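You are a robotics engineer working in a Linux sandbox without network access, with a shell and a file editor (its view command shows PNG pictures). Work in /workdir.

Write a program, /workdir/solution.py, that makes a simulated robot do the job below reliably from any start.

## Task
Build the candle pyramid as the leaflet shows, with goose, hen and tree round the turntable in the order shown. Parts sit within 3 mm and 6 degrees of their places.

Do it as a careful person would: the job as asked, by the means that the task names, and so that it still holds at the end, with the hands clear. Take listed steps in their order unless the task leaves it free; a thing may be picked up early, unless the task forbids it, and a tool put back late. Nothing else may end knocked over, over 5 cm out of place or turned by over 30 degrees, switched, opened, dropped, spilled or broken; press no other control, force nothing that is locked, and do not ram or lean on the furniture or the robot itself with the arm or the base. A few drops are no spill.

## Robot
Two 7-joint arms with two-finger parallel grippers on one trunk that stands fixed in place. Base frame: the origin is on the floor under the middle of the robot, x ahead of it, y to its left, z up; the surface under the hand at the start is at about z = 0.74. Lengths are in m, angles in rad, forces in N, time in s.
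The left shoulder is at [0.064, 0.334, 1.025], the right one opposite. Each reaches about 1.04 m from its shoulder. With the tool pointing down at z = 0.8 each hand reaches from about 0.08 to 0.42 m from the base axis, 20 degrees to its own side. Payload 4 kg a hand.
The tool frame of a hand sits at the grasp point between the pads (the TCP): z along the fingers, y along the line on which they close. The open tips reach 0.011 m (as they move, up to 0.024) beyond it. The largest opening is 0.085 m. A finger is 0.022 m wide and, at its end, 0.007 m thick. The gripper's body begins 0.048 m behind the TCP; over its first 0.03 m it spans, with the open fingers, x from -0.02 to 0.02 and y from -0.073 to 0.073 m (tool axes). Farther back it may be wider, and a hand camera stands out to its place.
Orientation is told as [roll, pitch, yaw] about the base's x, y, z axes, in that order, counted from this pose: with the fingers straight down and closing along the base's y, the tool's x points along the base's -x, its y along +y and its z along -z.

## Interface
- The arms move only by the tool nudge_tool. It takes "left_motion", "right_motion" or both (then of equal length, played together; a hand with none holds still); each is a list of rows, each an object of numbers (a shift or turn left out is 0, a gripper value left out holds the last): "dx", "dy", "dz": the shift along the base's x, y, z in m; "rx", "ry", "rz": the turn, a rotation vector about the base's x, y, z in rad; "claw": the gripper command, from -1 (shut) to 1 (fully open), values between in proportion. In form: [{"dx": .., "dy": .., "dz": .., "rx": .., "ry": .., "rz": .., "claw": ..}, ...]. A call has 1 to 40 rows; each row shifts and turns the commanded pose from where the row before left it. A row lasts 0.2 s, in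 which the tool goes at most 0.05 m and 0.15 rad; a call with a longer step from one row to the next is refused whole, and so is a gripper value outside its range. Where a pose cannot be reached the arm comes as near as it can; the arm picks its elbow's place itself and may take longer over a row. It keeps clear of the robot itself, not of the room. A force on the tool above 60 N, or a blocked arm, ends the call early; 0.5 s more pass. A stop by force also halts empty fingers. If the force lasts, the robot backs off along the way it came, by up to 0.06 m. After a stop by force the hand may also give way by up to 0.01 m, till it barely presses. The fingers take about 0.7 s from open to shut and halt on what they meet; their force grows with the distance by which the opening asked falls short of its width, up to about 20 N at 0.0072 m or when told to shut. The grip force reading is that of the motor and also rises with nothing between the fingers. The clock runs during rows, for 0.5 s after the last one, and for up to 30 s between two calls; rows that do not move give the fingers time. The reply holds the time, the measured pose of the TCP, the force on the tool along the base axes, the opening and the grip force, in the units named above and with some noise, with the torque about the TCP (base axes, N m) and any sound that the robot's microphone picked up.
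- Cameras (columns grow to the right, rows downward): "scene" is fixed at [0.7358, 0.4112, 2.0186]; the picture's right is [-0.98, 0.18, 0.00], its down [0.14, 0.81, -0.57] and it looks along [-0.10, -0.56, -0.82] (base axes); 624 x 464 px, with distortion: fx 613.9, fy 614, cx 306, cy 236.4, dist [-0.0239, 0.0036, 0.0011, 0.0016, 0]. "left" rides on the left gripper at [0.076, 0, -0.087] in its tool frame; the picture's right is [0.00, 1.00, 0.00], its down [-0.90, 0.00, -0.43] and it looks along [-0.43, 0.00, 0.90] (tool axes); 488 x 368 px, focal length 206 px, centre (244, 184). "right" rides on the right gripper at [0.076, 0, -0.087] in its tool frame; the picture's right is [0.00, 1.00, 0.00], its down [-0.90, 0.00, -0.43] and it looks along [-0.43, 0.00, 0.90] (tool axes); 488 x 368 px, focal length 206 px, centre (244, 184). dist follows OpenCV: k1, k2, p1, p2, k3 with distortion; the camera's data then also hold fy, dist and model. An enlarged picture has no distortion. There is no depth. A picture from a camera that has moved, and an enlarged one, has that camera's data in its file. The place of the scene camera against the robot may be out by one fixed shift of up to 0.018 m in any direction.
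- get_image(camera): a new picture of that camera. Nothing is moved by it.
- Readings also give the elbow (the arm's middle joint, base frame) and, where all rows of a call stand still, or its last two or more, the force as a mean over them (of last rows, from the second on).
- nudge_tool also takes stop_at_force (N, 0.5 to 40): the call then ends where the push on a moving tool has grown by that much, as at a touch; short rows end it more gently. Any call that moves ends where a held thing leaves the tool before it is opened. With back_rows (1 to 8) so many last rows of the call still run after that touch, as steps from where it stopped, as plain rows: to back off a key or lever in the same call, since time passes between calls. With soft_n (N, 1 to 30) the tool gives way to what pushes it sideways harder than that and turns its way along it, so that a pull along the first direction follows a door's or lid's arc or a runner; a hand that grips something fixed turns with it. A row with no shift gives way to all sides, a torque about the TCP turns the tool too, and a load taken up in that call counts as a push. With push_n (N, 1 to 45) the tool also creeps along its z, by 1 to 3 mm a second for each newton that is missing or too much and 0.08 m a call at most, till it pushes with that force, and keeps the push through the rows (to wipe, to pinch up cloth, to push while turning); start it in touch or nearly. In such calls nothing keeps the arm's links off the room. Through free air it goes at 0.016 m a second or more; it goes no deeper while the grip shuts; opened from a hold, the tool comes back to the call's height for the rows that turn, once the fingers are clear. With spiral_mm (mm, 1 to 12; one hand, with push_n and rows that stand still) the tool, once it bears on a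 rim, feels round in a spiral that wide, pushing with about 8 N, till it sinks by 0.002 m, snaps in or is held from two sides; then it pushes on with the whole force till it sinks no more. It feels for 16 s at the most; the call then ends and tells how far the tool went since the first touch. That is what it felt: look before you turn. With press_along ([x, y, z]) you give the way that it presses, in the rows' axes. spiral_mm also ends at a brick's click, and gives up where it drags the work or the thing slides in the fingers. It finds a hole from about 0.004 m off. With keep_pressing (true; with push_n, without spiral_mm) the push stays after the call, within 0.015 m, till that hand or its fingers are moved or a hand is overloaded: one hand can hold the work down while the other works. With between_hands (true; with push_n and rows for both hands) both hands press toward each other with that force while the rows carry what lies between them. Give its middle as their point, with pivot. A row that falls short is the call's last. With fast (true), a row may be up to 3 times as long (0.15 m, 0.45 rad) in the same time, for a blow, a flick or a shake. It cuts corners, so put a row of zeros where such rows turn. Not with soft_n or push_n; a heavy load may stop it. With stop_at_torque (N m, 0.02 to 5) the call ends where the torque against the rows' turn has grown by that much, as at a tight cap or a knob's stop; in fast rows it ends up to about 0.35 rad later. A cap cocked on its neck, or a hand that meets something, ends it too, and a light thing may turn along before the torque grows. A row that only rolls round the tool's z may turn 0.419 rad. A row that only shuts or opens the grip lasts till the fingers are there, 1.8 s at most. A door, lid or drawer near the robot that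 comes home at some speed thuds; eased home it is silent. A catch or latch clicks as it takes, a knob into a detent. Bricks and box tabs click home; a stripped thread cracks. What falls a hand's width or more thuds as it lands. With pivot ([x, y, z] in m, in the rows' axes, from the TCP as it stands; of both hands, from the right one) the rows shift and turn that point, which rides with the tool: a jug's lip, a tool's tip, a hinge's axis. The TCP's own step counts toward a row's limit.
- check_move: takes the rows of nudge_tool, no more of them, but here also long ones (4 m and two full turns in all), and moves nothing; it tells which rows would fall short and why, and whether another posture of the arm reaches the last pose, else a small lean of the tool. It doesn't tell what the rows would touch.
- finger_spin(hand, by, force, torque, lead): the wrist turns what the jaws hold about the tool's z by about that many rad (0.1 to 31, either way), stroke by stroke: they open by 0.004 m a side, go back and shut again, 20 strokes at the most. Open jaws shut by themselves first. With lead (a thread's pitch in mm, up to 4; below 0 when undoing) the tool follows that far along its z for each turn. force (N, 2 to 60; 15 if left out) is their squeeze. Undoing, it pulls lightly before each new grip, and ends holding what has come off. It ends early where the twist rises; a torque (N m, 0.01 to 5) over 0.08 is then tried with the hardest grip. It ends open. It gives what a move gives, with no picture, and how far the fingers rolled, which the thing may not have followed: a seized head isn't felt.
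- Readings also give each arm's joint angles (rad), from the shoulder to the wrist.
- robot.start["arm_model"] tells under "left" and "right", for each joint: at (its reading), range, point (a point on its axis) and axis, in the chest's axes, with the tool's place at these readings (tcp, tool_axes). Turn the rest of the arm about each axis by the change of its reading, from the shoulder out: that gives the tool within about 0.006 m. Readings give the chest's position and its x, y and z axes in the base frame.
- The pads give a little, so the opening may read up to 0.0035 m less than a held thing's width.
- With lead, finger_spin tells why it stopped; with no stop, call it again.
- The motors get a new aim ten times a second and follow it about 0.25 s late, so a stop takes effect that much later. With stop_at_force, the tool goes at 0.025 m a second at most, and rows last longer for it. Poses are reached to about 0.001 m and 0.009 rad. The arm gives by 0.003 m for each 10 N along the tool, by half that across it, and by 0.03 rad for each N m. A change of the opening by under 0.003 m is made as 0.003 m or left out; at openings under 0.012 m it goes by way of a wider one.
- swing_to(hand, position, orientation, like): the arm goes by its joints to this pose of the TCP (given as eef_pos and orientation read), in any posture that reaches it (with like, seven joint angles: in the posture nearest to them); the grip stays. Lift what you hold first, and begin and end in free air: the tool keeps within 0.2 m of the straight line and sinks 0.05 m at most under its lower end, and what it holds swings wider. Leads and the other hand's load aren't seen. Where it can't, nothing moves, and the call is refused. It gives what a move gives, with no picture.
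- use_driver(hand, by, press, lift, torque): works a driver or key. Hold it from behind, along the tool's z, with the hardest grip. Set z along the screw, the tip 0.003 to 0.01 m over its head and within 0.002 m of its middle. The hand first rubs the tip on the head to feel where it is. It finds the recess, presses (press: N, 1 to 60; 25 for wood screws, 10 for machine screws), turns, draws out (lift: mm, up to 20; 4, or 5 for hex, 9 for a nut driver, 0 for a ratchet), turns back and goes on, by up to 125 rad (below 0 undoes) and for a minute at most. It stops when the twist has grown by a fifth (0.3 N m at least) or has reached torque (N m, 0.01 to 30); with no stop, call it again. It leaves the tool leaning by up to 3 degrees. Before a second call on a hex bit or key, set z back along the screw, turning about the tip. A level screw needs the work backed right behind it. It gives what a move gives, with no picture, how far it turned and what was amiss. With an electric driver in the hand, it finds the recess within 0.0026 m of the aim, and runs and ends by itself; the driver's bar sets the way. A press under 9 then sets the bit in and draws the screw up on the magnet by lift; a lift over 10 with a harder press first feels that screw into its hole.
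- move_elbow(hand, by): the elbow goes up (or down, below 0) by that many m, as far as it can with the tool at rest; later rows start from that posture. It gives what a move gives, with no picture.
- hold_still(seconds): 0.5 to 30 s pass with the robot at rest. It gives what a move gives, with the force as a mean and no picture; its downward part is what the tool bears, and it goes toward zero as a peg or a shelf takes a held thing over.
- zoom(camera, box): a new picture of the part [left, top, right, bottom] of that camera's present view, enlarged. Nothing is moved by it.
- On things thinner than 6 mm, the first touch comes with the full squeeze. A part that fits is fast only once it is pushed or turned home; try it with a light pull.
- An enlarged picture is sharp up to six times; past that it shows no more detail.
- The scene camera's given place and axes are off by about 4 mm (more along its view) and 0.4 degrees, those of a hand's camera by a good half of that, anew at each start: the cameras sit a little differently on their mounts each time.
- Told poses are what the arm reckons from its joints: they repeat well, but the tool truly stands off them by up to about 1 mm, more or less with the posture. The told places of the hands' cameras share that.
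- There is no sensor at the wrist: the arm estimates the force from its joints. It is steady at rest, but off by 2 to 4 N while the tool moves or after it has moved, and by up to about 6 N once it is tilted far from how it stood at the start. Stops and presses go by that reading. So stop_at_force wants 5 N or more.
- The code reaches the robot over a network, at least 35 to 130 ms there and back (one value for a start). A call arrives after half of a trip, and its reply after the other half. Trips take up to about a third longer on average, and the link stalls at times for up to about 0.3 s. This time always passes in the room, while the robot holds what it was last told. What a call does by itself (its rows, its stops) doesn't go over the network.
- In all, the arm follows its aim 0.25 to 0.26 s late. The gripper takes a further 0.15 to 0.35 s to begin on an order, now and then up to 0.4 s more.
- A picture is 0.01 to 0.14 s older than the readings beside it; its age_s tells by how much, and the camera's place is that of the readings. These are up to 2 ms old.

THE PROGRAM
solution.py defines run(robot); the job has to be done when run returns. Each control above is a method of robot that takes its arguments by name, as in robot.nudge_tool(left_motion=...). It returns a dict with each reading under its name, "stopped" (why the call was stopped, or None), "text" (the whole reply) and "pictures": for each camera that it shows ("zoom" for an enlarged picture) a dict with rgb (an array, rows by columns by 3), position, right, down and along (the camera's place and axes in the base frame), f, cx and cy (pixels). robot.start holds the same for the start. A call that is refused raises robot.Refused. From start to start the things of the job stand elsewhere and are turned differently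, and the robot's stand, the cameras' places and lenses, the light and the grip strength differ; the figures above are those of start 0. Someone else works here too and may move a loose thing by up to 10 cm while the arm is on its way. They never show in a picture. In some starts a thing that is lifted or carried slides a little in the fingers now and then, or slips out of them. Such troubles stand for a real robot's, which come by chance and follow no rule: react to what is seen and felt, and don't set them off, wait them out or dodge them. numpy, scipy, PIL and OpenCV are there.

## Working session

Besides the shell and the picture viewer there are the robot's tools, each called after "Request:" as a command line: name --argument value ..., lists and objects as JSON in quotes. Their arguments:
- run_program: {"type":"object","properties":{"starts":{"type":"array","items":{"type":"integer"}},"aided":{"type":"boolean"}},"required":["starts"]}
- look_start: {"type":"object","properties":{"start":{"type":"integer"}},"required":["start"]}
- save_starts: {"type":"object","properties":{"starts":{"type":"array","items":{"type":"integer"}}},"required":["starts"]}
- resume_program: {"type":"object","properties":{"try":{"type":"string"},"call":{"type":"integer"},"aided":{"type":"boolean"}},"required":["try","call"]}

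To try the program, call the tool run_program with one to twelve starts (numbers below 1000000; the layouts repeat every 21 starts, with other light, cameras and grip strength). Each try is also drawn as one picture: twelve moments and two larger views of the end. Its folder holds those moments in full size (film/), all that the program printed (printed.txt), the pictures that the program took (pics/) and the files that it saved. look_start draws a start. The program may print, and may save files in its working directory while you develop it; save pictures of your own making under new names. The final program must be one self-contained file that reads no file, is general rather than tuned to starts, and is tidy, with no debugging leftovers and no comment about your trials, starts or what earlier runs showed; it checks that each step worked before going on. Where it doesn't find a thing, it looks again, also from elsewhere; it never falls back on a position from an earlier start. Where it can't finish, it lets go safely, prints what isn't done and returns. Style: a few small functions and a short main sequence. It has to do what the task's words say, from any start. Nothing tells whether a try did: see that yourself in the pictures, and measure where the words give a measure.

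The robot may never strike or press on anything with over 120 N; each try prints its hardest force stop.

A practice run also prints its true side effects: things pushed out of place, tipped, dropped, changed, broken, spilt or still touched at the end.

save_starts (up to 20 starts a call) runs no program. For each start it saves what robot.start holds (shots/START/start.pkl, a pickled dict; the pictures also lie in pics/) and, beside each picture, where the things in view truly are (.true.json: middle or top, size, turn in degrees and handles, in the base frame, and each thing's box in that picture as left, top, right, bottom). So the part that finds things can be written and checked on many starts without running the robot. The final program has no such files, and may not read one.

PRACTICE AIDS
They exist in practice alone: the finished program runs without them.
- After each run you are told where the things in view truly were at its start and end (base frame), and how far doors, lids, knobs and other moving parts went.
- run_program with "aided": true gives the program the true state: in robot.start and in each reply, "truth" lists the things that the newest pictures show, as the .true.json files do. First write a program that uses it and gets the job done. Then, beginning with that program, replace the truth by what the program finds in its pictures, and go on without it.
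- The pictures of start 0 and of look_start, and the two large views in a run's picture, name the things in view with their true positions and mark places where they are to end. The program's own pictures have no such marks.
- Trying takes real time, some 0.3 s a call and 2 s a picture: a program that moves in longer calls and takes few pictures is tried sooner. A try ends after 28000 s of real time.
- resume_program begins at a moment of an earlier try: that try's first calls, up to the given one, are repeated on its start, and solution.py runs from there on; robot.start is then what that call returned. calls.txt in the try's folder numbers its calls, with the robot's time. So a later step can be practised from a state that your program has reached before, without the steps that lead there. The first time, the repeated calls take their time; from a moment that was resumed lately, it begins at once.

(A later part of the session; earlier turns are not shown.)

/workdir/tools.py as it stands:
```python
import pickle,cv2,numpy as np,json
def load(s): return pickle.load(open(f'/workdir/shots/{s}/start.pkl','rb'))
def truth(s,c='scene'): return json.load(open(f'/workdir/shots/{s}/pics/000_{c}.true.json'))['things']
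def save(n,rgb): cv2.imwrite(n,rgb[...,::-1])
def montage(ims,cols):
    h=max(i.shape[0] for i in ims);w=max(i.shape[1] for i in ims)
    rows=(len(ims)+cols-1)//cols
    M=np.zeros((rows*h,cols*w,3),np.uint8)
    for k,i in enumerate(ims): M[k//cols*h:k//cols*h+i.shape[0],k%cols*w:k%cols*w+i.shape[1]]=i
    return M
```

Request:
run_program --starts '[9]' --aided true

```text
start 9: the program ran to its end; ended at 1 s after 10 calls; force stops 0; side effects: none; picture: runs/003_start9/film.png
truly, at the start (base frame, m): pyramid base middle [0.629, -0.416, 0.764], turned -135.0 degrees; turned column middle [0.744, -0.142, 0.82], turned -139.0 degrees; pyramid candle middle [0.705, -0.096, 0.791], turned -139.0 degrees; turned column middle [0.702, -0.178, 0.82], turned -139.0 degrees; pyramid candle middle [0.663, -0.132, 0.791], turned -139.0 degrees; turned column middle [0.661, -0.214, 0.82], turned -139.0 degrees; pyramid candle middle [0.622, -0.168, 0.791], turned -139.0 degrees; pyramid turntable middle [0.836, 0.041, 0.822], turned 54.0 degrees; wooden goose middle [0.526, -0.306, 0.765], turned 49.0 degrees; wooden hen middle [0.215, -0.651, 0.759], turned -112.0 degrees; wooden apple tree middle [0.253, -0.601, 0.765], turned -70.0 degrees; pyramid yoke middle [0.895, -0.28, 0.749], turned 92.0 degrees; vane hub middle [0.396, -0.37, 0.767], turned -25.0 degrees; pyramid vane middle [0.493, -0.522, 0.772], turned -39.0 degrees; pyramid vane middle [0.554, -0.686, 0.751], turned -136.0 degrees; pyramid vane middle [0.424, -0.608, 0.772], turned -39.0 degrees
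truly, at the end (base frame, m): pyramid base middle [0.629, -0.416, 0.764], turned -135.0 degrees; turned column middle [0.744, -0.142, 0.82], turned -139.0 degrees; pyramid candle middle [0.705, -0.096, 0.791], turned -139.0 degrees; turned column middle [0.702, -0.178, 0.82], turned -139.0 degrees; pyramid candle middle [0.663, -0.132, 0.791], turned -139.0 degrees; turned column middle [0.661, -0.214, 0.82], turned -139.0 degrees; pyramid candle middle [0.622, -0.168, 0.791], turned -139.0 degrees; pyramid turntable middle [0.836, 0.041, 0.822], turned 54.0 degrees; wooden goose middle [0.526, -0.306, 0.765], turned 49.0 degrees; wooden hen middle [0.215, -0.651, 0.759], turned -112.0 degrees; wooden apple tree middle [0.253, -0.601, 0.765], turned -70.0 degrees; pyramid yoke middle [0.895, -0.28, 0.749], turned 92.0 degrees; vane hub middle [0.396, -0.37, 0.767], turned -25.0 degrees; pyramid vane middle [0.493, -0.522, 0.772], turned -39.0 degrees; pyramid vane middle [0.554, -0.686, 0.751], turned -136.0 degrees; pyramid vane middle [0.424, -0.608, 0.772], turned -39.0 degrees
.5835, -0.8089]), 'f': 1892.1, 'cx': -87.7, 'cy': 546.1, 'age_s': 0.078, 'rgb': (458, 624, 3)}
3.65 times; it has an f, cx and cy of its own
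[{'name': 'pyramid base', 'centre': [0.629, -0.416, 0.764], 'size': [0.236, 0.236, 0.048], 'yaw': -135.0, 'tilt': 0, 'foot_top_z': [0.74, 0.788]}, {'name': 'turned column', 'centre': [0.744, -0.142, 0.82], 'size': [0.019, 0.019, 0.131], 'yaw': -139.0, 'tilt': 0, 'foot_top_z': [0.755, 0.886]}, {'name': 'pyramid candle', 'centre': [0.705, -0.096, 0.791], 'size': [0.014, 0.014, 0.075], 'yaw': -139.0, 'tilt': 0, 'foot_top_z': [0.754, 0.829]}, {'name': 'turned column', 'centre': [0.702, -0.178, 0.82], 'size': [0.019, 0.019, 0.131], 'yaw': -139.0, 'tilt': 0, 'foot_top_z': [0.755, 0.886]}, {'name': 'pyramid candle', 'centre': [0.663, -0.132, 0.791], 'size': [0.014, 0.014, 0.075], 'yaw': -139.0, 'tilt': 0, 'foot_top_z': [0.754, 0.829]}, {'name': 'turned column', 'centre': [0.661, -0.214, 0.82], 'size': [0.019, 0.019, 0.131], 'yaw': -139.0, 'tilt': 0, 'foot_top_z': [0.755, 0.886]}, {'name': 'pyramid candle', 'centre': [0.622, -0.168, 0.791], 'size': [0.014, 0.014, 0.075], 'yaw': -139.0, 'tilt': 0, 'foot_top_z': [0.754, 0.829]}, {'name': 'pyramid turntable', 'centre': [0.836, 0.041, 0.822], 'size': [0.104, 0.104, 0.164], 'yaw': 54.0, 'tilt': 3, 'foot_top_z': [0.737, 0.907]}, {'name': 'wooden goose', 'centre': [0.526, -0.306, 0.765], 'size': [0.031, 0.022, 0.05], 'yaw': 49.0, 'tilt': 0, 'foot_top_z': [0.74, 0.79]}, {'name': 'wooden hen', 'centre': [0.215, -0.651, 0.759], 'size': [0.031, 0.022, 0.038], 'yaw': -112.0, 'tilt': 0, 'foot_top_z': [0.74, 0.778]}, {'name': 'wooden apple tree', 'centre': [0.253, -0.601, 0.765], 'size': [0.027, 0.027, 0.05], 'yaw': -70.0, 'tilt': 0, 'foot_top_z': [0.74, 0.791]}, {'name': 'pyramid yoke', 'centre': [0.895, -0.28, 0.749], 'size': [0.157, 0.14, 0.012], 'yaw': 92.0, 'tilt': 3, 'foot_top_z': [0.74, 0.759]}, {'name': 'vane hub', 'centre': [0.396, -0.37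, 0.767], 'size': [0.062, 0.062, 0.054], 'yaw': -25.0, 'tilt': 0, 'foot_top_z': [0.74, 0.794]}, {'name': 'pyramid vane', 'centre': [0.493, -0.522, 0.772], 'size': [0.111, 0.04, 0.038], 'yaw': -39.0, 'tilt': 3, 'foot_top_z': [0.752, 0.792]}, {'name': 'pyramid vane', 'centre': [0.554, -0.686, 0.751], 'size': [0.111, 0.04, 0.038], 'yaw': -136.0, 'tilt': 65, 'foot_top_z': [0.725, 0.777]}, {'name': 'pyramid vane', 'centre': [0.424, -0.608, 0.772], 'size': [0.111, 0.04, 0.038], 'yaw': -39.0, 'tilt': 3, 'foot_top_z': [0.752, 0.792]}]
['Refused', 'start']
```

```bash
cd /workdir && ls runs/003_start9 runs/003_start9/pics; cat runs/003_start9/calls.txt; python3 -c "
from tools import *
import glob
fs=sorted(glob.glob('runs/003_start9/pics/*zoom*.png'))
print(fs)
ims=[cv2.imread(f)[...,::-1] for f in fs]
save('tmp/a.png',montage(ims[:6],3));save('tmp/b.png',montage(ims[6:],2))
"
```

```text
runs/003_start9:
calls.txt
film
film.png
pics
printed.txt
solution.py

runs/003_start9/pics:
000_left.json
000_left.png
000_right.json
000_right.png
000_scene.json
000_scene.png
001_zoom.json
001_zoom.png
002_zoom.json
002_zoom.png
003_zoom.json
003_zoom.png
004_zoom.json
004_zoom.png
005_zoom.json
005_zoom.png
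006_zoom.json
006_zoom.png
007_zoom.json
007_zoom.png
008_zoom.json
008_zoom.png
009_zoom.json
009_zoom.png
010_zoom.json
010_zoom.png
1 0.1 s zoom
2 0.2 s zoom
3 0.3 s zoom
4 0.4 s zoom
5 0.5 s zoom
6 0.8 s zoom
7 0.9 s zoom
8 1.1 s zoom
9 1.2 s zoom
10 1.3 s zoom
['runs/003_start9/pics/001_zoom.png', 'runs/003_start9/pics/002_zoom.png', 'runs/003_start9/pics/003_zoom.png', 'runs/003_start9/pics/004_zoom.png', 'runs/003_start9/pics/005_zoom.png', 'runs/003_start9/pics/006_zoom.png', 'runs/003_start9/pics/007_zoom.png', 'runs/003_start9/pics/008_zoom.png', 'runs/003_start9/pics/009_zoom.png', 'runs/003_start9/pics/010_zoom.png']
```

View /workdir/tmp/a.png

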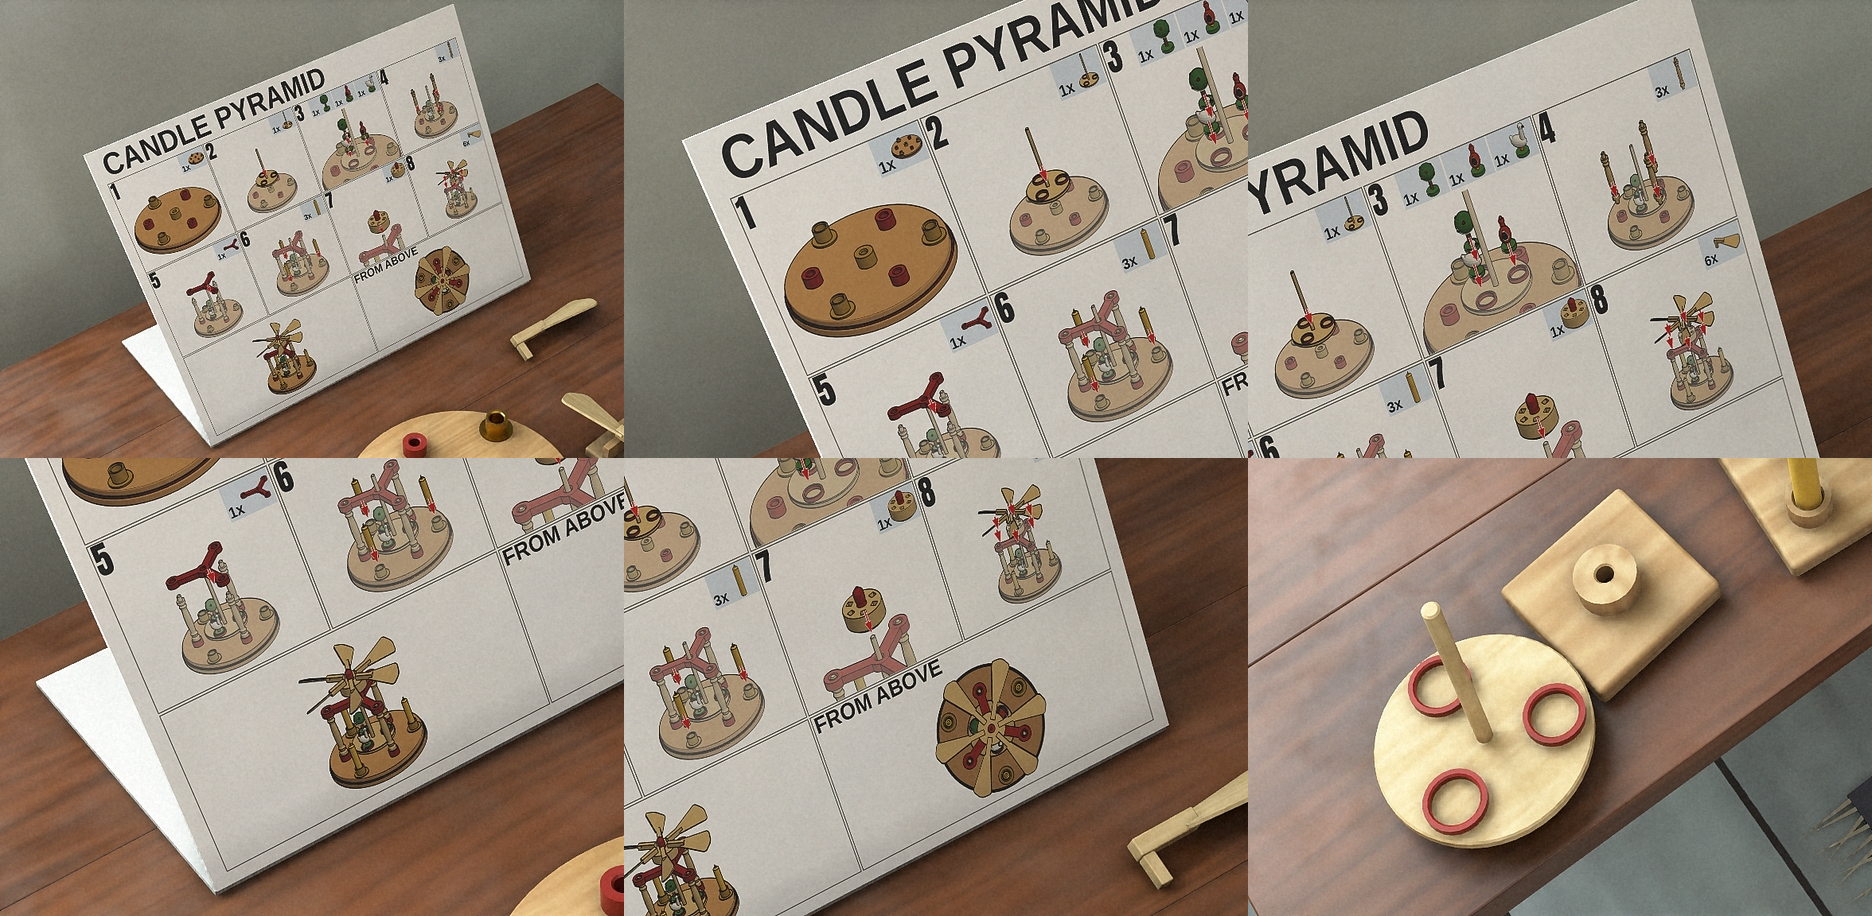

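View /workdir/tmp/b.png

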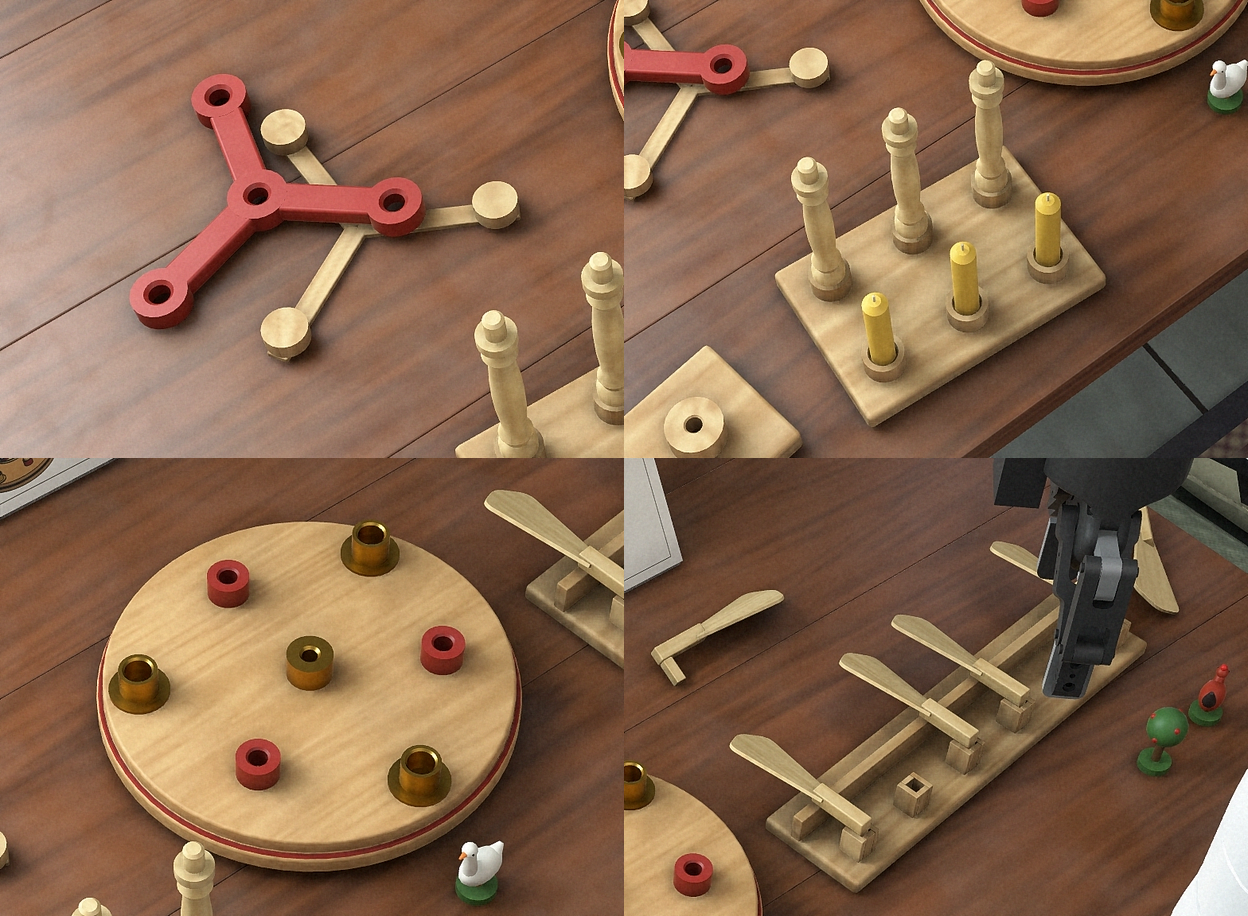

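```bash
cd /workdir && which gcc g++ cc clang; python3 -c "import numba" ; python3 -c "import matplotlib"; python3 -c "import torch"; python3 -c "import mujoco"; cat > kin_probe.py <<'E'
from tools import *
from scipy.spatial.transform import Rotation as Rot
np.set_printoptions(precision=4,suppress=True,linewidth=150)
for s in [0,1,7]:
  d=load(s)
  for h in ['left','right']:
    m=d['arm_model'][h]
    P=np.array(m['point']);A=np.array(m['axis']);q=np.array(m['at'])
    tcp=np.array(m['tcp']);TA=np.array(m['tool_axes'])
    # back to zero posture
    for j in range(7):
        R=Rot.from_rotvec(-q[j]*A[j]/np.linalg.norm(A[j])).as_matrix()
        c=P[j].copy()
        P[j+1:]=(P[j+1:]-c)@R.T+c;A[j+1:]=A[j+1:]@R.T;tcp=R@(tcp-c)+c;TA=TA@R.T
    print(s,h);print(np.c_[P,A]);print(tcp,TA.ravel())
E
python3 kin_probe.py
```

```text
0 left
[[ 0.06    0.33   -0.1284  0.      0.     -1.    ]
 [ 0.06    0.3354  0.     -0.0001  1.      0.    ]
 [ 0.06    0.3417  0.2103  0.     -0.0001  1.    ]
 [ 0.06    0.3354  0.4207 -0.0001  1.     -0.    ]
 [ 0.06    0.329   0.6292 -0.0001  0.      1.    ]
 [ 0.06    0.3288  0.7351 -0.0001  1.      0.    ]
 [ 0.0599  0.3286  0.9026  0.0001 -0.      1.    ]]
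[0.0599 0.3285 1.0446] [-1.     -0.      0.      0.     -1.     -0.      0.0001 -0.      1.    ]
0 right
[[ 0.06   -0.33   -0.1284  0.      0.      1.    ]
 [ 0.06   -0.3354  0.      0.      1.      0.    ]
 [ 0.06   -0.3418  0.2104 -0.0001 -0.     -1.    ]
 [ 0.06   -0.3354  0.4207  0.      1.      0.    ]
 [ 0.06   -0.3289  0.6292 -0.0001  0.0001 -1.    ]
 [ 0.06   -0.3288  0.7352  0.0002  1.      0.0001]
 [ 0.0601 -0.3287  0.9027 -0.0002  0.     -1.    ]]
[ 0.0602 -0.3286  1.0447] [-1.      0.0003  0.0002 -0.0003 -1.     -0.      0.0002 -0.      1.    ]
1 left
[[ 0.06    0.33   -0.1284  0.      0.     -1.    ]
 [ 0.06    0.3354 -0.      0.0001  1.      0.    ]
 [ 0.0599  0.3417  0.2104 -0.0001  0.      1.    ]
 [ 0.0599  0.3354  0.4207  0.0001  1.      0.    ]
 [ 0.0599  0.329   0.6292 -0.     -0.      1.    ]
 [ 0.0598  0.3288  0.7351  0.0001  0.9999  0.    ]
 [ 0.0598  0.3286  0.9026 -0.     -0.      1.    ]]
[0.0599 0.3286 1.0446] [-1.      0.0001 -0.     -0.0001 -1.     -0.     -0.     -0.      1.    ]
1 right
[[ 0.06   -0.33   -0.1284  0.      0.      1.    ]
 [ 0.0601 -0.3354 -0.     -0.      1.      0.    ]
 [ 0.06   -0.3417  0.2104  0.     -0.     -1.    ]
 [ 0.06   -0.3353  0.4207 -0.0001  1.     -0.0001]
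 [ 0.0601 -0.3289  0.6291  0.0001 -0.0002 -1.    ]
 [ 0.06   -0.3288  0.735  -0.0002  1.     -0.0001]
 [ 0.0599 -0.3286  0.9025 -0.     -0.0001 -1.    ]]
[ 0.0599 -0.3286  1.0445] [-1.     -0.0001  0.      0.0001 -1.      0.0001  0.      0.0001  1.    ]
7 left
[[ 0.06    0.33   -0.1284  0.      0.     -1.    ]
 [ 0.06    0.3354  0.     -0.0001  1.      0.    ]
 [ 0.06    0.3417  0.2104  0.0001  0.      1.    ]
 [ 0.0601  0.3354  0.4207  0.      1.      0.    ]
 [ 0.0601  0.329   0.6292  0.0001  0.      1.    ]
 [ 0.06    0.3289  0.7351  0.0001  1.     -0.0001]
 [ 0.0601  0.3286  0.9026  0.0001  0.      1.    ]]
[0.0601 0.3286 1.0446] [-1.     -0.      0.0001  0.     -1.      0.      0.0001  0.      1.    ]
7 right
[[ 0.06   -0.33   -0.1284  0.      0.      1.    ]
 [ 0.06   -0.3354 -0.      0.0001  1.      0.    ]
 [ 0.06   -0.3417  0.2104 -0.0001  0.     -1.    ]
 [ 0.06   -0.3354  0.4207  0.0001  1.     -0.    ]
 [ 0.06   -0.329   0.6292 -0.     -0.     -1.    ]
 [ 0.06   -0.3288  0.7351  0.0003  1.      0.    ]
 [ 0.0601 -0.3286  0.9025 -0.0002 -0.     -1.    ]]
[ 0.0601 -0.3287  1.0446] [-1.      0.0003  0.0002 -0.0003 -1.      0.      0.0002  0.      1.    ]which: no gcc in (/usr/local/sbin:/usr/local/bin:/usr/sbin:/usr/bin:/sbin:/bin)
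which: no g++ in (/usr/local/sbin:/usr/local/bin:/usr/sbin:/usr/bin:/sbin:/bin)
which: no cc in (/usr/local/sbin:/usr/local/bin:/usr/sbin:/usr/bin:/sbin:/bin)
which: no clang in (/usr/local/sbin:/usr/local/bin:/usr/sbin:/usr/bin:/sbin:/bin)
Traceback (most recent call last):
  File "<string>", line 1, in <module>
    import numba
ModuleNotFoundError: No module named 'numba'
Traceback (most recent call last):
  File "<string>", line 1, in <module>
    import matplotlib
ModuleNotFoundError: No module named 'matplotlib'
Traceback (most recent call last):
  File "<string>", line 1, in <module>
    import torch
ModuleNotFoundError: No module named 'torch'
```

View /workdir/runs/003_start9/film.png

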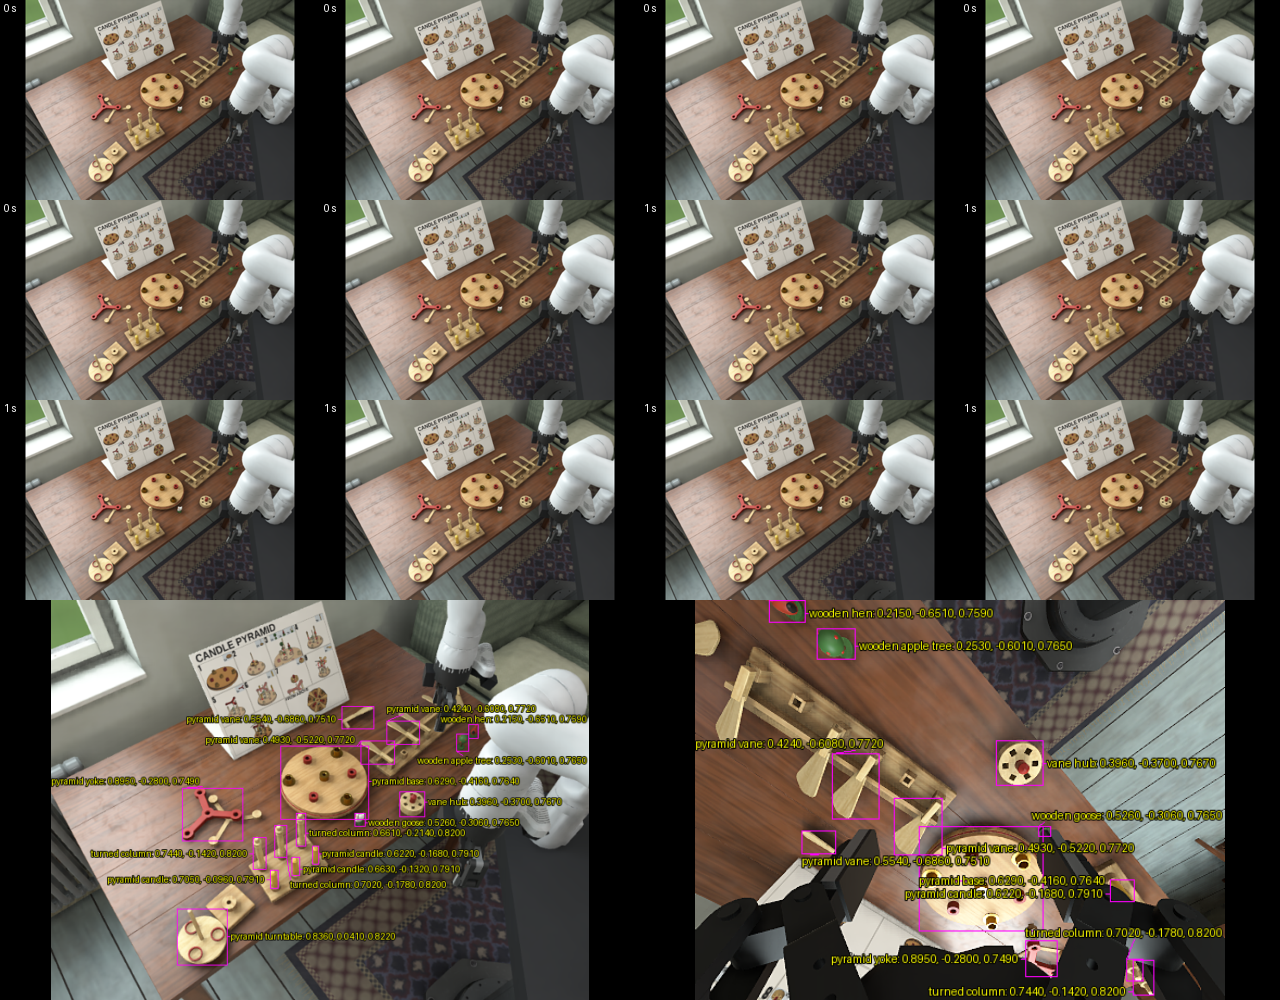

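```bash
mkdir -p /workdir/dev && cd /workdir/dev && cat > k0.py <<'E'
import numpy as np, cv2, pickle
from scipy.spatial.transform import Rotation as Rot
np.set_printoptions(precision=4,suppress=True,linewidth=170)
DOWN=np.diag([-1.,1.,-1.])
def unit(v):
    v=np.asarray(v,float);return v/np.maximum(np.linalg.norm(v,axis=-1,keepdims=True),1e-12)
def rot(v): return Rot.from_rotvec(np.array(v,float)).as_matrix()
def pose(R=np.eye(3),p=(0,0,0)):
    T=np.eye(4);T[:3,:3]=R;T[:3,3]=p;return T
def inv(T): return np.linalg.inv(T)
def spin(axis,a):
    K=np.cross(np.eye(3),axis);a=np.asarray(a)[...,None,None]
    return np.eye(3)+np.sin(a)*K+(1-np.cos(a))*(K@K)
class Arm:
    def __init__(s,start,side):
        m=start['arm_model'][side];s.side=side
        P=np.array(m['point']);A=unit(m['axis']);tcp=np.array(m['tcp']);TA=np.array(m['tool_axes'])
        for j,q in enumerate(m['at']):
            R=rot(-q*A[j]);c=P[j].copy()
            P[j+1:]=(P[j+1:]-c)@R.T+c;A[j+1:]=A[j+1:]@R.T;tcp=R@(tcp-c)+c;TA=TA@R.T
        c=np.array(start['chest position'])
        s.P=P+c;s.A=A;s.T0=pose(Rot.from_matrix(TA.T).as_matrix(),tcp+c);s.lim=np.array(m['range'])
        s.sign=np.sign(A.sum(1));s.S=np.r_[s.P[0,:2],s.P[1,2]]
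        s.L=(P[3,2]-P[1,2],P[5,2]-P[3,2],tcp[2]-P[5,2])
    def fk(s,q):
        q=np.atleast_2d(q);R=np.tile(np.eye(3),(len(q),1,1));t=np.zeros((len(q),3));pts=[];ax=[]
        for j in range(7):
            p=R@s.P[j]+t;pts.append(p);ax.append(R@s.A[j])
            R=R@spin(s.A[j],q[:,j]);t=p-R@s.P[j]
        T=np.tile(np.eye(4),(len(q),1,1));T[:,:3,:3]=R;T[:,:3,3]=t
        return T@s.T0,np.stack(pts,1),np.stack(ax,1)
    def polish(s,q,T,n=4):
        for _ in range(n):
            F,p,a=s.fk(q)
            e=np.c_[T[...,:3,3]-F[:,:3,3],Rot.from_matrix(T[...,:3,:3]@F[:,:3,:3].transpose(0,2,1)).as_rotvec()]
            J=np.concatenate([np.cross(a,F[:,None,:3,3]-p),a],2)
            q=q+(J@np.linalg.solve(J.transpose(0,2,1)@J+1e-5*np.eye(6),e[...,None]))[...,0]
        return q,np.linalg.norm(e,axis=1)
    def ik(s,T,sw=np.linspace(-1.5,1.5,13)):
        L1,L2,L3=s.L;W=T[:3,3]-L3*T[:3,2];d=np.linalg.norm(W-s.S);u=(W-s.S)/d
        c=(d*d-L1*L1-L2*L2)/(2*L1*L2)
        if not -0.8<c<0.985: return np.zeros((0,7))
        t4=np.arccos(c);al=np.arctan2(L2*np.sin(t4),L1+L2*c)
        side=unit(np.cross([0,0,1],u));up=np.cross(u,side)
        n=np.cos(sw)[:,None]*up+np.sin(sw)[:,None]*side
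        z=np.cos(al)*u+np.sin(al)*n;y=np.cross(n,u);R3=np.stack([np.cross(y,z),y,z],2)
        Rw=(R3@rot([0,t4,0])).transpose(0,2,1)@T[:3,:3]@s.T0[:3,:3].T
        def zyz(R,k): return np.c_[np.arctan2(k*R[:,1,2],k*R[:,0,2]),k*np.arccos(np.clip(R[:,2,2],-1,1)),np.arctan2(k*R[:,2,1],-k*R[:,2,0])]
        q=np.concatenate([np.c_[zyz(R3,1),np.full(len(sw),t4),zyz(Rw,b)] for b in (1,-1)])*s.sign
        q,e=s.polish(q,T)
        return q[(e<1e-3)&((q>s.lim[:,0]+.08)&(q<s.lim[:,1]-.08)).all(1)]
CAM=pose(np.array([[0,1,0],[-.903,0,-.4297],[-.4297,0,.903]]).T,[.076,0,-.087])
def tool(r,h): return pose(Rot.from_euler('xyz',r[h+'_orientation']).as_matrix()@DOWN,r[h+'_eef_pos'])
def swing(robot,h,T,q=None):
    k={} if q is None else dict(like=[float(x) for x in q])
    return robot.swing_to(hand=h,position=T[:3,3].tolist(),orientation=Rot.from_matrix(T[:3,:3]@DOWN).as_euler('xyz').tolist(),**k)
def lookpose(target,dist,az,el,roll=np.pi,off=0.3):
    """camera at dist from target, seen from azimuth az/elevation el; target `off` rad above picture centre"""
    d=np.array([np.cos(az)*np.cos(el),np.sin(az)*np.cos(el),np.sin(el)])
    z=-d;x=np.array([-np.sin(az),np.cos(az),0.]);y=np.cross(z,x)
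    C=pose(np.c_[x,y,z]@rot([0,0,roll])@rot([-off,0,0]),np.array(target)+dist*d)
    return C@inv(CAM)
def project(p,X):
    R=np.array([p['right'],p['down'],p['along']]);c=(np.asarray(X)-p['position'])@R.T
    return c[...,:2]/c[...,2:]*p['f']+[p['cx'],p['cy']]
def rows(A,B,step=.04,ang=.12,claw=None):
    d=B[:3,3]-A[:3,3];w=Rot.from_matrix(B[:3,:3]@A[:3,:3].T).as_rotvec()
    n=int(max(1,np.ceil(np.linalg.norm(d)/step),np.ceil(np.linalg.norm(w)/ang)))
    r=dict(zip(['dx','dy','dz','rx','ry','rz'],(np.r_[d,w]/n).tolist()))
    if claw is not None: r['claw']=claw
    return [dict(r) for _ in range(n)]
E
cd /workdir && cat > solution.py <<'E'
import sys,time;sys.path.insert(0,'/workdir/dev')
from k0 import *
def run(robot):
    st=robot.start;arms={h:Arm(st,h) for h in ('left','right')};last=st
    tr={}
    for t in st['truth']: tr.setdefault(t['name'],[]).append(np.array(t['centre']))
    shots=[]
    def look(h,name,X,dist,daz,el,half):
        nonlocal last
        a=arms[h];az=np.arctan2(*(a.S-X)[[1,0]])+daz
        best=None
        for roll in (np.pi,0,1.57,-1.57):
            T=lookpose(X,dist,az,el,roll)
            if T[2,3]<0.91: continue
            q=a.ik(T)
            if len(q):
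                c=np.abs(q-last[h+'_joint angles']).max(1)-2*a.fk(q)[1][:,3,2]+(0 if roll==np.pi else 1)
                if best is None or c.min()<best[0]: best=(c.min(),T,q[c.argmin()])
        if best is None: print('none',name,daz,el);return
        t0=time.time()
        try: last=swing(robot,h,best[1],best[2])
        except robot.Refused as e: print('refused',e);return
        print(name,best[2],np.array(last[h+'_joint angles'])-best[2],last['clock'],last['stopped'],tool(last,h)[:3,3]-best[1][:3,3],time.time()-t0)
        C=tool(last,h)@CAM;c=inv(C)@np.r_[X,1];u=c[:2]/c[2]*206.4+[244,184];r=half/c[2]*206.4
        t0=time.time()
        z=robot.zoom(camera=h,box=[max(0,u[0]-r*1.326),max(0,u[1]-r),min(488,u[0]+r*1.326),min(368,u[1]+r)])
        p=z['pictures']['zoom'];p['name']=name;p['hand']=h;p['tool']=tool(last,h);shots.append(p);print(time.time()-t0,p['f'],p['rgb'].shape)
    B=tr['pyramid base'][0]
    for daz,el in [(0,1.5),(0,.9),(.9,.9),(-.9,.9)]: look('right','base',B,.28,daz,el,.14)
    print(last['text'],last.keys())
    for daz,el in [(0,1.5),(0,.8),(1.5,.8)]: look('right','hub',tr['vane hub'][0],.23,daz,el,.04)
    pickle.dump(shots,open('shots.pkl','wb'))
E
```

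```text
(no output)
```

Request:
run_program --starts '[9]' --aided true

```text
start 9: the program ran to its end; ended at 19 s after 8 calls; force stops 0; side effects: none; picture: runs/004_start9/film.png
truly, at the start (base frame, m): pyramid base middle [0.629, -0.416, 0.764], turned -135.0 degrees; turned column middle [0.744, -0.142, 0.82], turned -139.0 degrees; pyramid candle middle [0.705, -0.096, 0.791], turned -139.0 degrees; turned column middle [0.702, -0.178, 0.82], turned -139.0 degrees; pyramid candle middle [0.663, -0.132, 0.791], turned -139.0 degrees; turned column middle [0.661, -0.214, 0.82], turned -139.0 degrees; pyramid candle middle [0.622, -0.168, 0.791], turned -139.0 degrees; pyramid turntable middle [0.836, 0.041, 0.822], turned 54.0 degrees; wooden goose middle [0.526, -0.306, 0.765], turned 49.0 degrees; wooden hen middle [0.215, -0.651, 0.759], turned -112.0 degrees; wooden apple tree middle [0.253, -0.601, 0.765], turned -70.0 degrees; pyramid yoke middle [0.895, -0.28, 0.749], turned 92.0 degrees; vane hub middle [0.396, -0.37, 0.767], turned -25.0 degrees; pyramid vane middle [0.493, -0.522, 0.772], turned -39.0 degrees; pyramid vane middle [0.554, -0.686, 0.751], turned -136.0 degrees; pyramid vane middle [0.424, -0.608, 0.772], turned -39.0 degrees
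truly, at the end (base frame, m): pyramid base middle [0.629, -0.416, 0.764], turned -135.0 degrees; turned column middle [0.744, -0.142, 0.82], turned -139.0 degrees; pyramid candle middle [0.705, -0.096, 0.791], turned -139.0 degrees; turned column middle [0.702, -0.178, 0.82], turned -139.0 degrees; pyramid candle middle [0.663, -0.132, 0.791], turned -139.0 degrees; turned column middle [0.661, -0.214, 0.82], turned -139.0 degrees; pyramid candle middle [0.622, -0.168, 0.791], turned -139.0 degrees; pyramid turntable middle [0.836, 0.041, 0.822], turned 54.0 degrees; wooden goose middle [0.526, -0.306, 0.765], turned 49.0 degrees; wooden hen middle [0.215, -0.651, 0.759], turned -112.0 degrees; wooden apple tree middle [0.253, -0.601, 0.765], turned -70.0 degrees; pyramid yoke middle [0.895, -0.28, 0.749], turned 92.0 degrees; vane hub middle [0.396, -0.37, 0.767], turned -25.0 degrees; pyramid vane middle [0.493, -0.522, 0.772], turned -39.0 degrees; pyramid vane middle [0.554, -0.686, 0.751], turned -136.0 degrees; pyramid vane middle [0.424, -0.608, 0.772], turned -39.0 degrees
base [ 0.0324  0.9438  0.5848  0.7378 -0.4492  1.6227 -2.9432] [ 0.0096  0.0022  0.0262  0.0042 -0.0168  0.0003  0.0092] 3.8 None [0.0001 0.0003 0.    ] 3.155308485031128
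0.9927654266357422 351.4 (368, 488, 3)
base [ 0.3776  0.3383  0.6815  2.0352 -0.7023  0.3847 -2.4757] [ 0.0114  0.0037  0.0165 -0.0052 -0.0047  0.0113 -0.0013] 8.2 None [0.0001 0.0003 0.0006] 3.4533331394195557
1.7801158428192139 352.5 (368, 488, 3)
base [-0.5277  0.5231 -0.      1.6403 -0.6479  0.9231 -1.4782] [ 0.0197  0.0009  0.026  -0.0053 -0.0081  0.0109  0.0012] 11.9 None [ 0.0004 -0.0003  0.0004] 2.6399941444396973
0.9525566101074219 352.2 (368, 488, 3)
base [ 0.2235  0.5231  0.0003  1.6406 -2.4936 -0.9206 -1.6597] [-0.0035  0.0009 -0.0053 -0.0016  0.0026 -0.0014 -0.0033] 18.5 None [ 0.0004  0.0001 -0.    ] 5.58411431312561
2.0352978706359863 351.5 (368, 488, 3)
clock: 18.5
left_eef_pos: [0.3732, -0.0477, 1.0608]
left_orientation: [0.0, 0.0, 0.0]
left_force: [-0.1, -0.7, -0.2]
left_moment: [-0.09, -0.12, 0.15]
left_gripper_width: 0.0853
left_finger_force: 0.1
left_joint angles: [0.887, 0.438, 0.017, 1.246, -0.007, 1.457, 2.272]
left_elbow: [0.1771, 0.195, 1.4061]
right_eef_pos: [0.5972, -0.3598, 0.9463]
right_orientation: [0.004, -0.527, -1.053]
right_force: [-1.3, -0.1, 0.4]
right_moment: [0.19, -0.2, 0.09]
right_gripper_width: 0.0853
right_finger_force: 0.0
right_joint angles: [0.22, 0.524, -0.005, 1.639, -2.491, -0.922, -1.663]
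right_elbow: [0.2661, -0.2891, 1.389]
chest position: [0.0002, -0.0, 1.0248]
chest axes: [[1.0, 0.0, 0.0], [0.0, 1.0, 0.0], [0.0, 0.0, 1.0]] dict_keys(['stopped', 'text', 'clock', 'left_eef_pos', 'left_orientation', 'left_force', 'left_moment', 'left_gripper_width', 'left_finger_force', 'left_joint angles', 'left_elbow', 'right_eef_pos', 'right_orientation', 'right_force', 'right_moment', 'right_gripper_width', 'right_finger_force', 'right_joint angles', 'right_elbow', 'chest position', 'chest axes', 'truth', 'pictures'])
none hub 0 1.5
none hub 0 0.8
none hub 1.5 0.8
```

```bash
cd /workdir && ls runs/004_start9 runs/004_start9/pics; find / -name shots.pkl 2>/dev/null; python3 -c "
from tools import *
import glob
S=pickle.load(open(glob.glob('runs/004_start9/**/shots.pkl',recursive=True)[0],'rb'))
save('tmp/a.png',montage([s['rgb'] for s in S],2))
"
```

```text
runs/004_start9:
calls.txt
film
film.png
pics
printed.txt
shots.pkl
solution.py

runs/004_start9/pics:
000_left.json
000_left.png
000_right.json
000_right.png
000_scene.json
000_scene.png
002_zoom.json
002_zoom.png
005_zoom.json
005_zoom.png
007_zoom.json
007_zoom.png
010_zoom.json
010_zoom.png
/workdir/runs/004_start9/shots.pkl
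```

View /workdir/tmp/a.png

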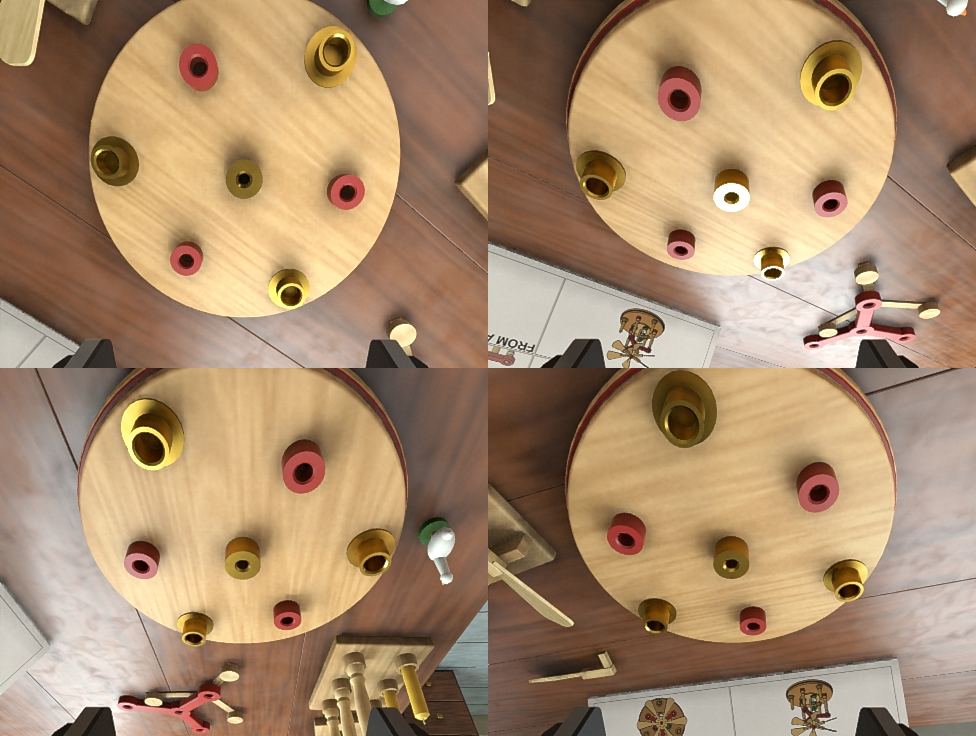

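```bash
cd /workdir && cat > solution.py <<'E'
import sys,time;sys.path.insert(0,'/workdir/dev')
from k0 import *
def run(robot):
    st=robot.start;arms={h:Arm(st,h) for h in ('left','right')};last=st
    tr={}
    for t in st['truth']: tr.setdefault(t['name'],[]).append(np.array(t['centre']))
    shots=[]
    def snap(h,name,X,half):
        C=tool(last,h)@CAM;c=inv(C)@np.r_[X,1];u=c[:2]/c[2]*206.4+[244,184];r=half/c[2]*206.4
        z=robot.zoom(camera=h,box=[max(0,u[0]-r*1.326),max(0,u[1]-r),min(488,u[0]+r*1.326),min(368,u[1]+r)])
        p=z['pictures']['zoom'];p['name']=name;p['hand']=h;p['tool']=tool(last,h);p['truth']=z['truth'];shots.append(p)
    def look(h,name,X,dist,daz,el,half,off=.35):
        nonlocal last
        a=arms[h];az=np.arctan2(*(a.S-X)[[1,0]])+daz
        best=None
        for roll in (np.pi,0,1.57,-1.57):
            T=lookpose(X,dist,az,el,roll,off)
            if T[2,3]<0.81: continue
            q=a.ik(T)
            if len(q):
                c=np.abs(q-last[h+'_joint angles']).max(1)*.3-2*a.fk(q)[1][:,3,2]+(0 if roll==0 else 2)
                if best is None or c.min()<best[0]: best=(c.min(),T,q[c.argmin()])
        if best is None: print('none',name,daz,el);return
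        T=tool(last,h)
        if T[2,3]<.97: last=robot.nudge_tool(**{h+'_motion':rows(T,pose(p=[0,0,.98-T[2,3]])@T)})
        U=pose(p=[0,0,max(0,.98-best[1][2,3])])@best[1]
        try: last=swing(robot,h,U,best[2])
        except robot.Refused as e: print('refused',e);return
        last=robot.nudge_tool(**{h+'_motion':rows(U,best[1])})
        print(name,daz,el,last['stopped'],list(last['pictures']))
        snap(h,name,X,half)
        return True
    for daz,el in [(0,1.5),(0,.8),(1.2,.8)]: look('right','hub',tr['vane hub'][0],.2,daz,el,.04)
    for daz,el in [(0,1.5),(0,.7),(-.9,.7),(1.0,.9)]: look('right','vane',tr['pyramid vane'][0],.21,daz,el,.065)
    for daz,el in [(0,1.5),(0,.9),(-.9,.9)]: look('right','vane2',tr['pyramid vane'][1],.21,daz,el,.065)
    for daz,el in [(0,1.5),(0,.7),(-.9,.7)]: look('right','goose',tr['wooden goose'][0],.2,daz,el,.035)
    for daz,el in [(0,1.1),(.4,.8)]: look('right','yoke',tr['pyramid yoke'][0],.23,daz,el,.09)
    sc=st['pictures']['scene']
    pickle.dump(shots,open('shots.pkl','wb'))
E
cat > dev/show.py <<'E'
import sys;sys.path.insert(0,'/workdir')
from tools import *
import glob
run=sorted(glob.glob('/workdir/runs/*'))[-1] if sys.argv[1]=='-' else glob.glob(f'/workdir/runs/{sys.argv[1]}_*')[0]
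S=pickle.load(open(run+'/shots.pkl','rb'))
a,b=int(sys.argv[2]),int(sys.argv[3]);ims=[]
for k,s in list(enumerate(S))[a:b]:
    i=s['rgb'].copy();cv2.putText(i,f"{k} {s.get('name','')}",(3,14),0,.5,(0,255,255),1);ims.append(i)
save('/workdir/tmp/a.png',montage(ims,int(sys.argv[4]) if len(sys.argv)>4 else 4));print(len(S))
E
```

```text
(no output)
```

Request:
run_program --starts '[9]' --aided true

```text
start 9: the program ran to its end; ended at 82 s after 44 calls; force stops 0; side effects: none; picture: runs/005_start9/film.png
truly, at the start (base frame, m): pyramid base middle [0.629, -0.416, 0.764], turned -135.0 degrees; turned column middle [0.744, -0.142, 0.82], turned -139.0 degrees; pyramid candle middle [0.705, -0.096, 0.791], turned -139.0 degrees; turned column middle [0.702, -0.178, 0.82], turned -139.0 degrees; pyramid candle middle [0.663, -0.132, 0.791], turned -139.0 degrees; turned column middle [0.661, -0.214, 0.82], turned -139.0 degrees; pyramid candle middle [0.622, -0.168, 0.791], turned -139.0 degrees; pyramid turntable middle [0.836, 0.041, 0.822], turned 54.0 degrees; wooden goose middle [0.526, -0.306, 0.765], turned 49.0 degrees; wooden hen middle [0.215, -0.651, 0.759], turned -112.0 degrees; wooden apple tree middle [0.253, -0.601, 0.765], turned -70.0 degrees; pyramid yoke middle [0.895, -0.28, 0.749], turned 92.0 degrees; vane hub middle [0.396, -0.37, 0.767], turned -25.0 degrees; pyramid vane middle [0.493, -0.522, 0.772], turned -39.0 degrees; pyramid vane middle [0.554, -0.686, 0.751], turned -136.0 degrees; pyramid vane middle [0.424, -0.608, 0.772], turned -39.0 degrees
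truly, at the end (base frame, m): pyramid base middle [0.629, -0.416, 0.764], turned -135.0 degrees; turned column middle [0.744, -0.142, 0.82], turned -139.0 degrees; pyramid candle middle [0.705, -0.096, 0.791], turned -139.0 degrees; turned column middle [0.702, -0.178, 0.82], turned -139.0 degrees; pyramid candle middle [0.663, -0.132, 0.791], turned -139.0 degrees; turned column middle [0.661, -0.214, 0.82], turned -139.0 degrees; pyramid candle middle [0.622, -0.168, 0.791], turned -139.0 degrees; pyramid turntable middle [0.836, 0.041, 0.822], turned 54.0 degrees; wooden goose middle [0.526, -0.306, 0.765], turned 49.0 degrees; wooden hen middle [0.215, -0.651, 0.759], turned -112.0 degrees; wooden apple tree middle [0.253, -0.601, 0.765], turned -70.0 degrees; pyramid yoke middle [0.895, -0.28, 0.749], turned 92.0 degrees; vane hub middle [0.396, -0.37, 0.767], turned -25.0 degrees; pyramid vane middle [0.493, -0.522, 0.772], turned -39.0 degrees; pyramid vane middle [0.554, -0.686, 0.751], turned -136.0 degrees; pyramid vane middle [0.424, -0.608, 0.772], turned -39.0 degrees
hub 0 1.5 None []
none hub 0 0.8
hub 1.2 0.8 None []
vane 0 1.5 None []
none vane 0 0.7
vane -0.9 0.7 None []
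vane 1.0 0.9 None []
vane2 0 1.5 None []
vane2 0 0.9 None []
vane2 -0.9 0.9 None []
goose 0 1.5 None []
none goose 0 0.7
refused it found no way there; nothing moved
yoke 0 1.1 None []
yoke 0.4 0.8 None []
```

```bash
cd /workdir && python3 dev/show.py - 0 16
```

```text
11
```

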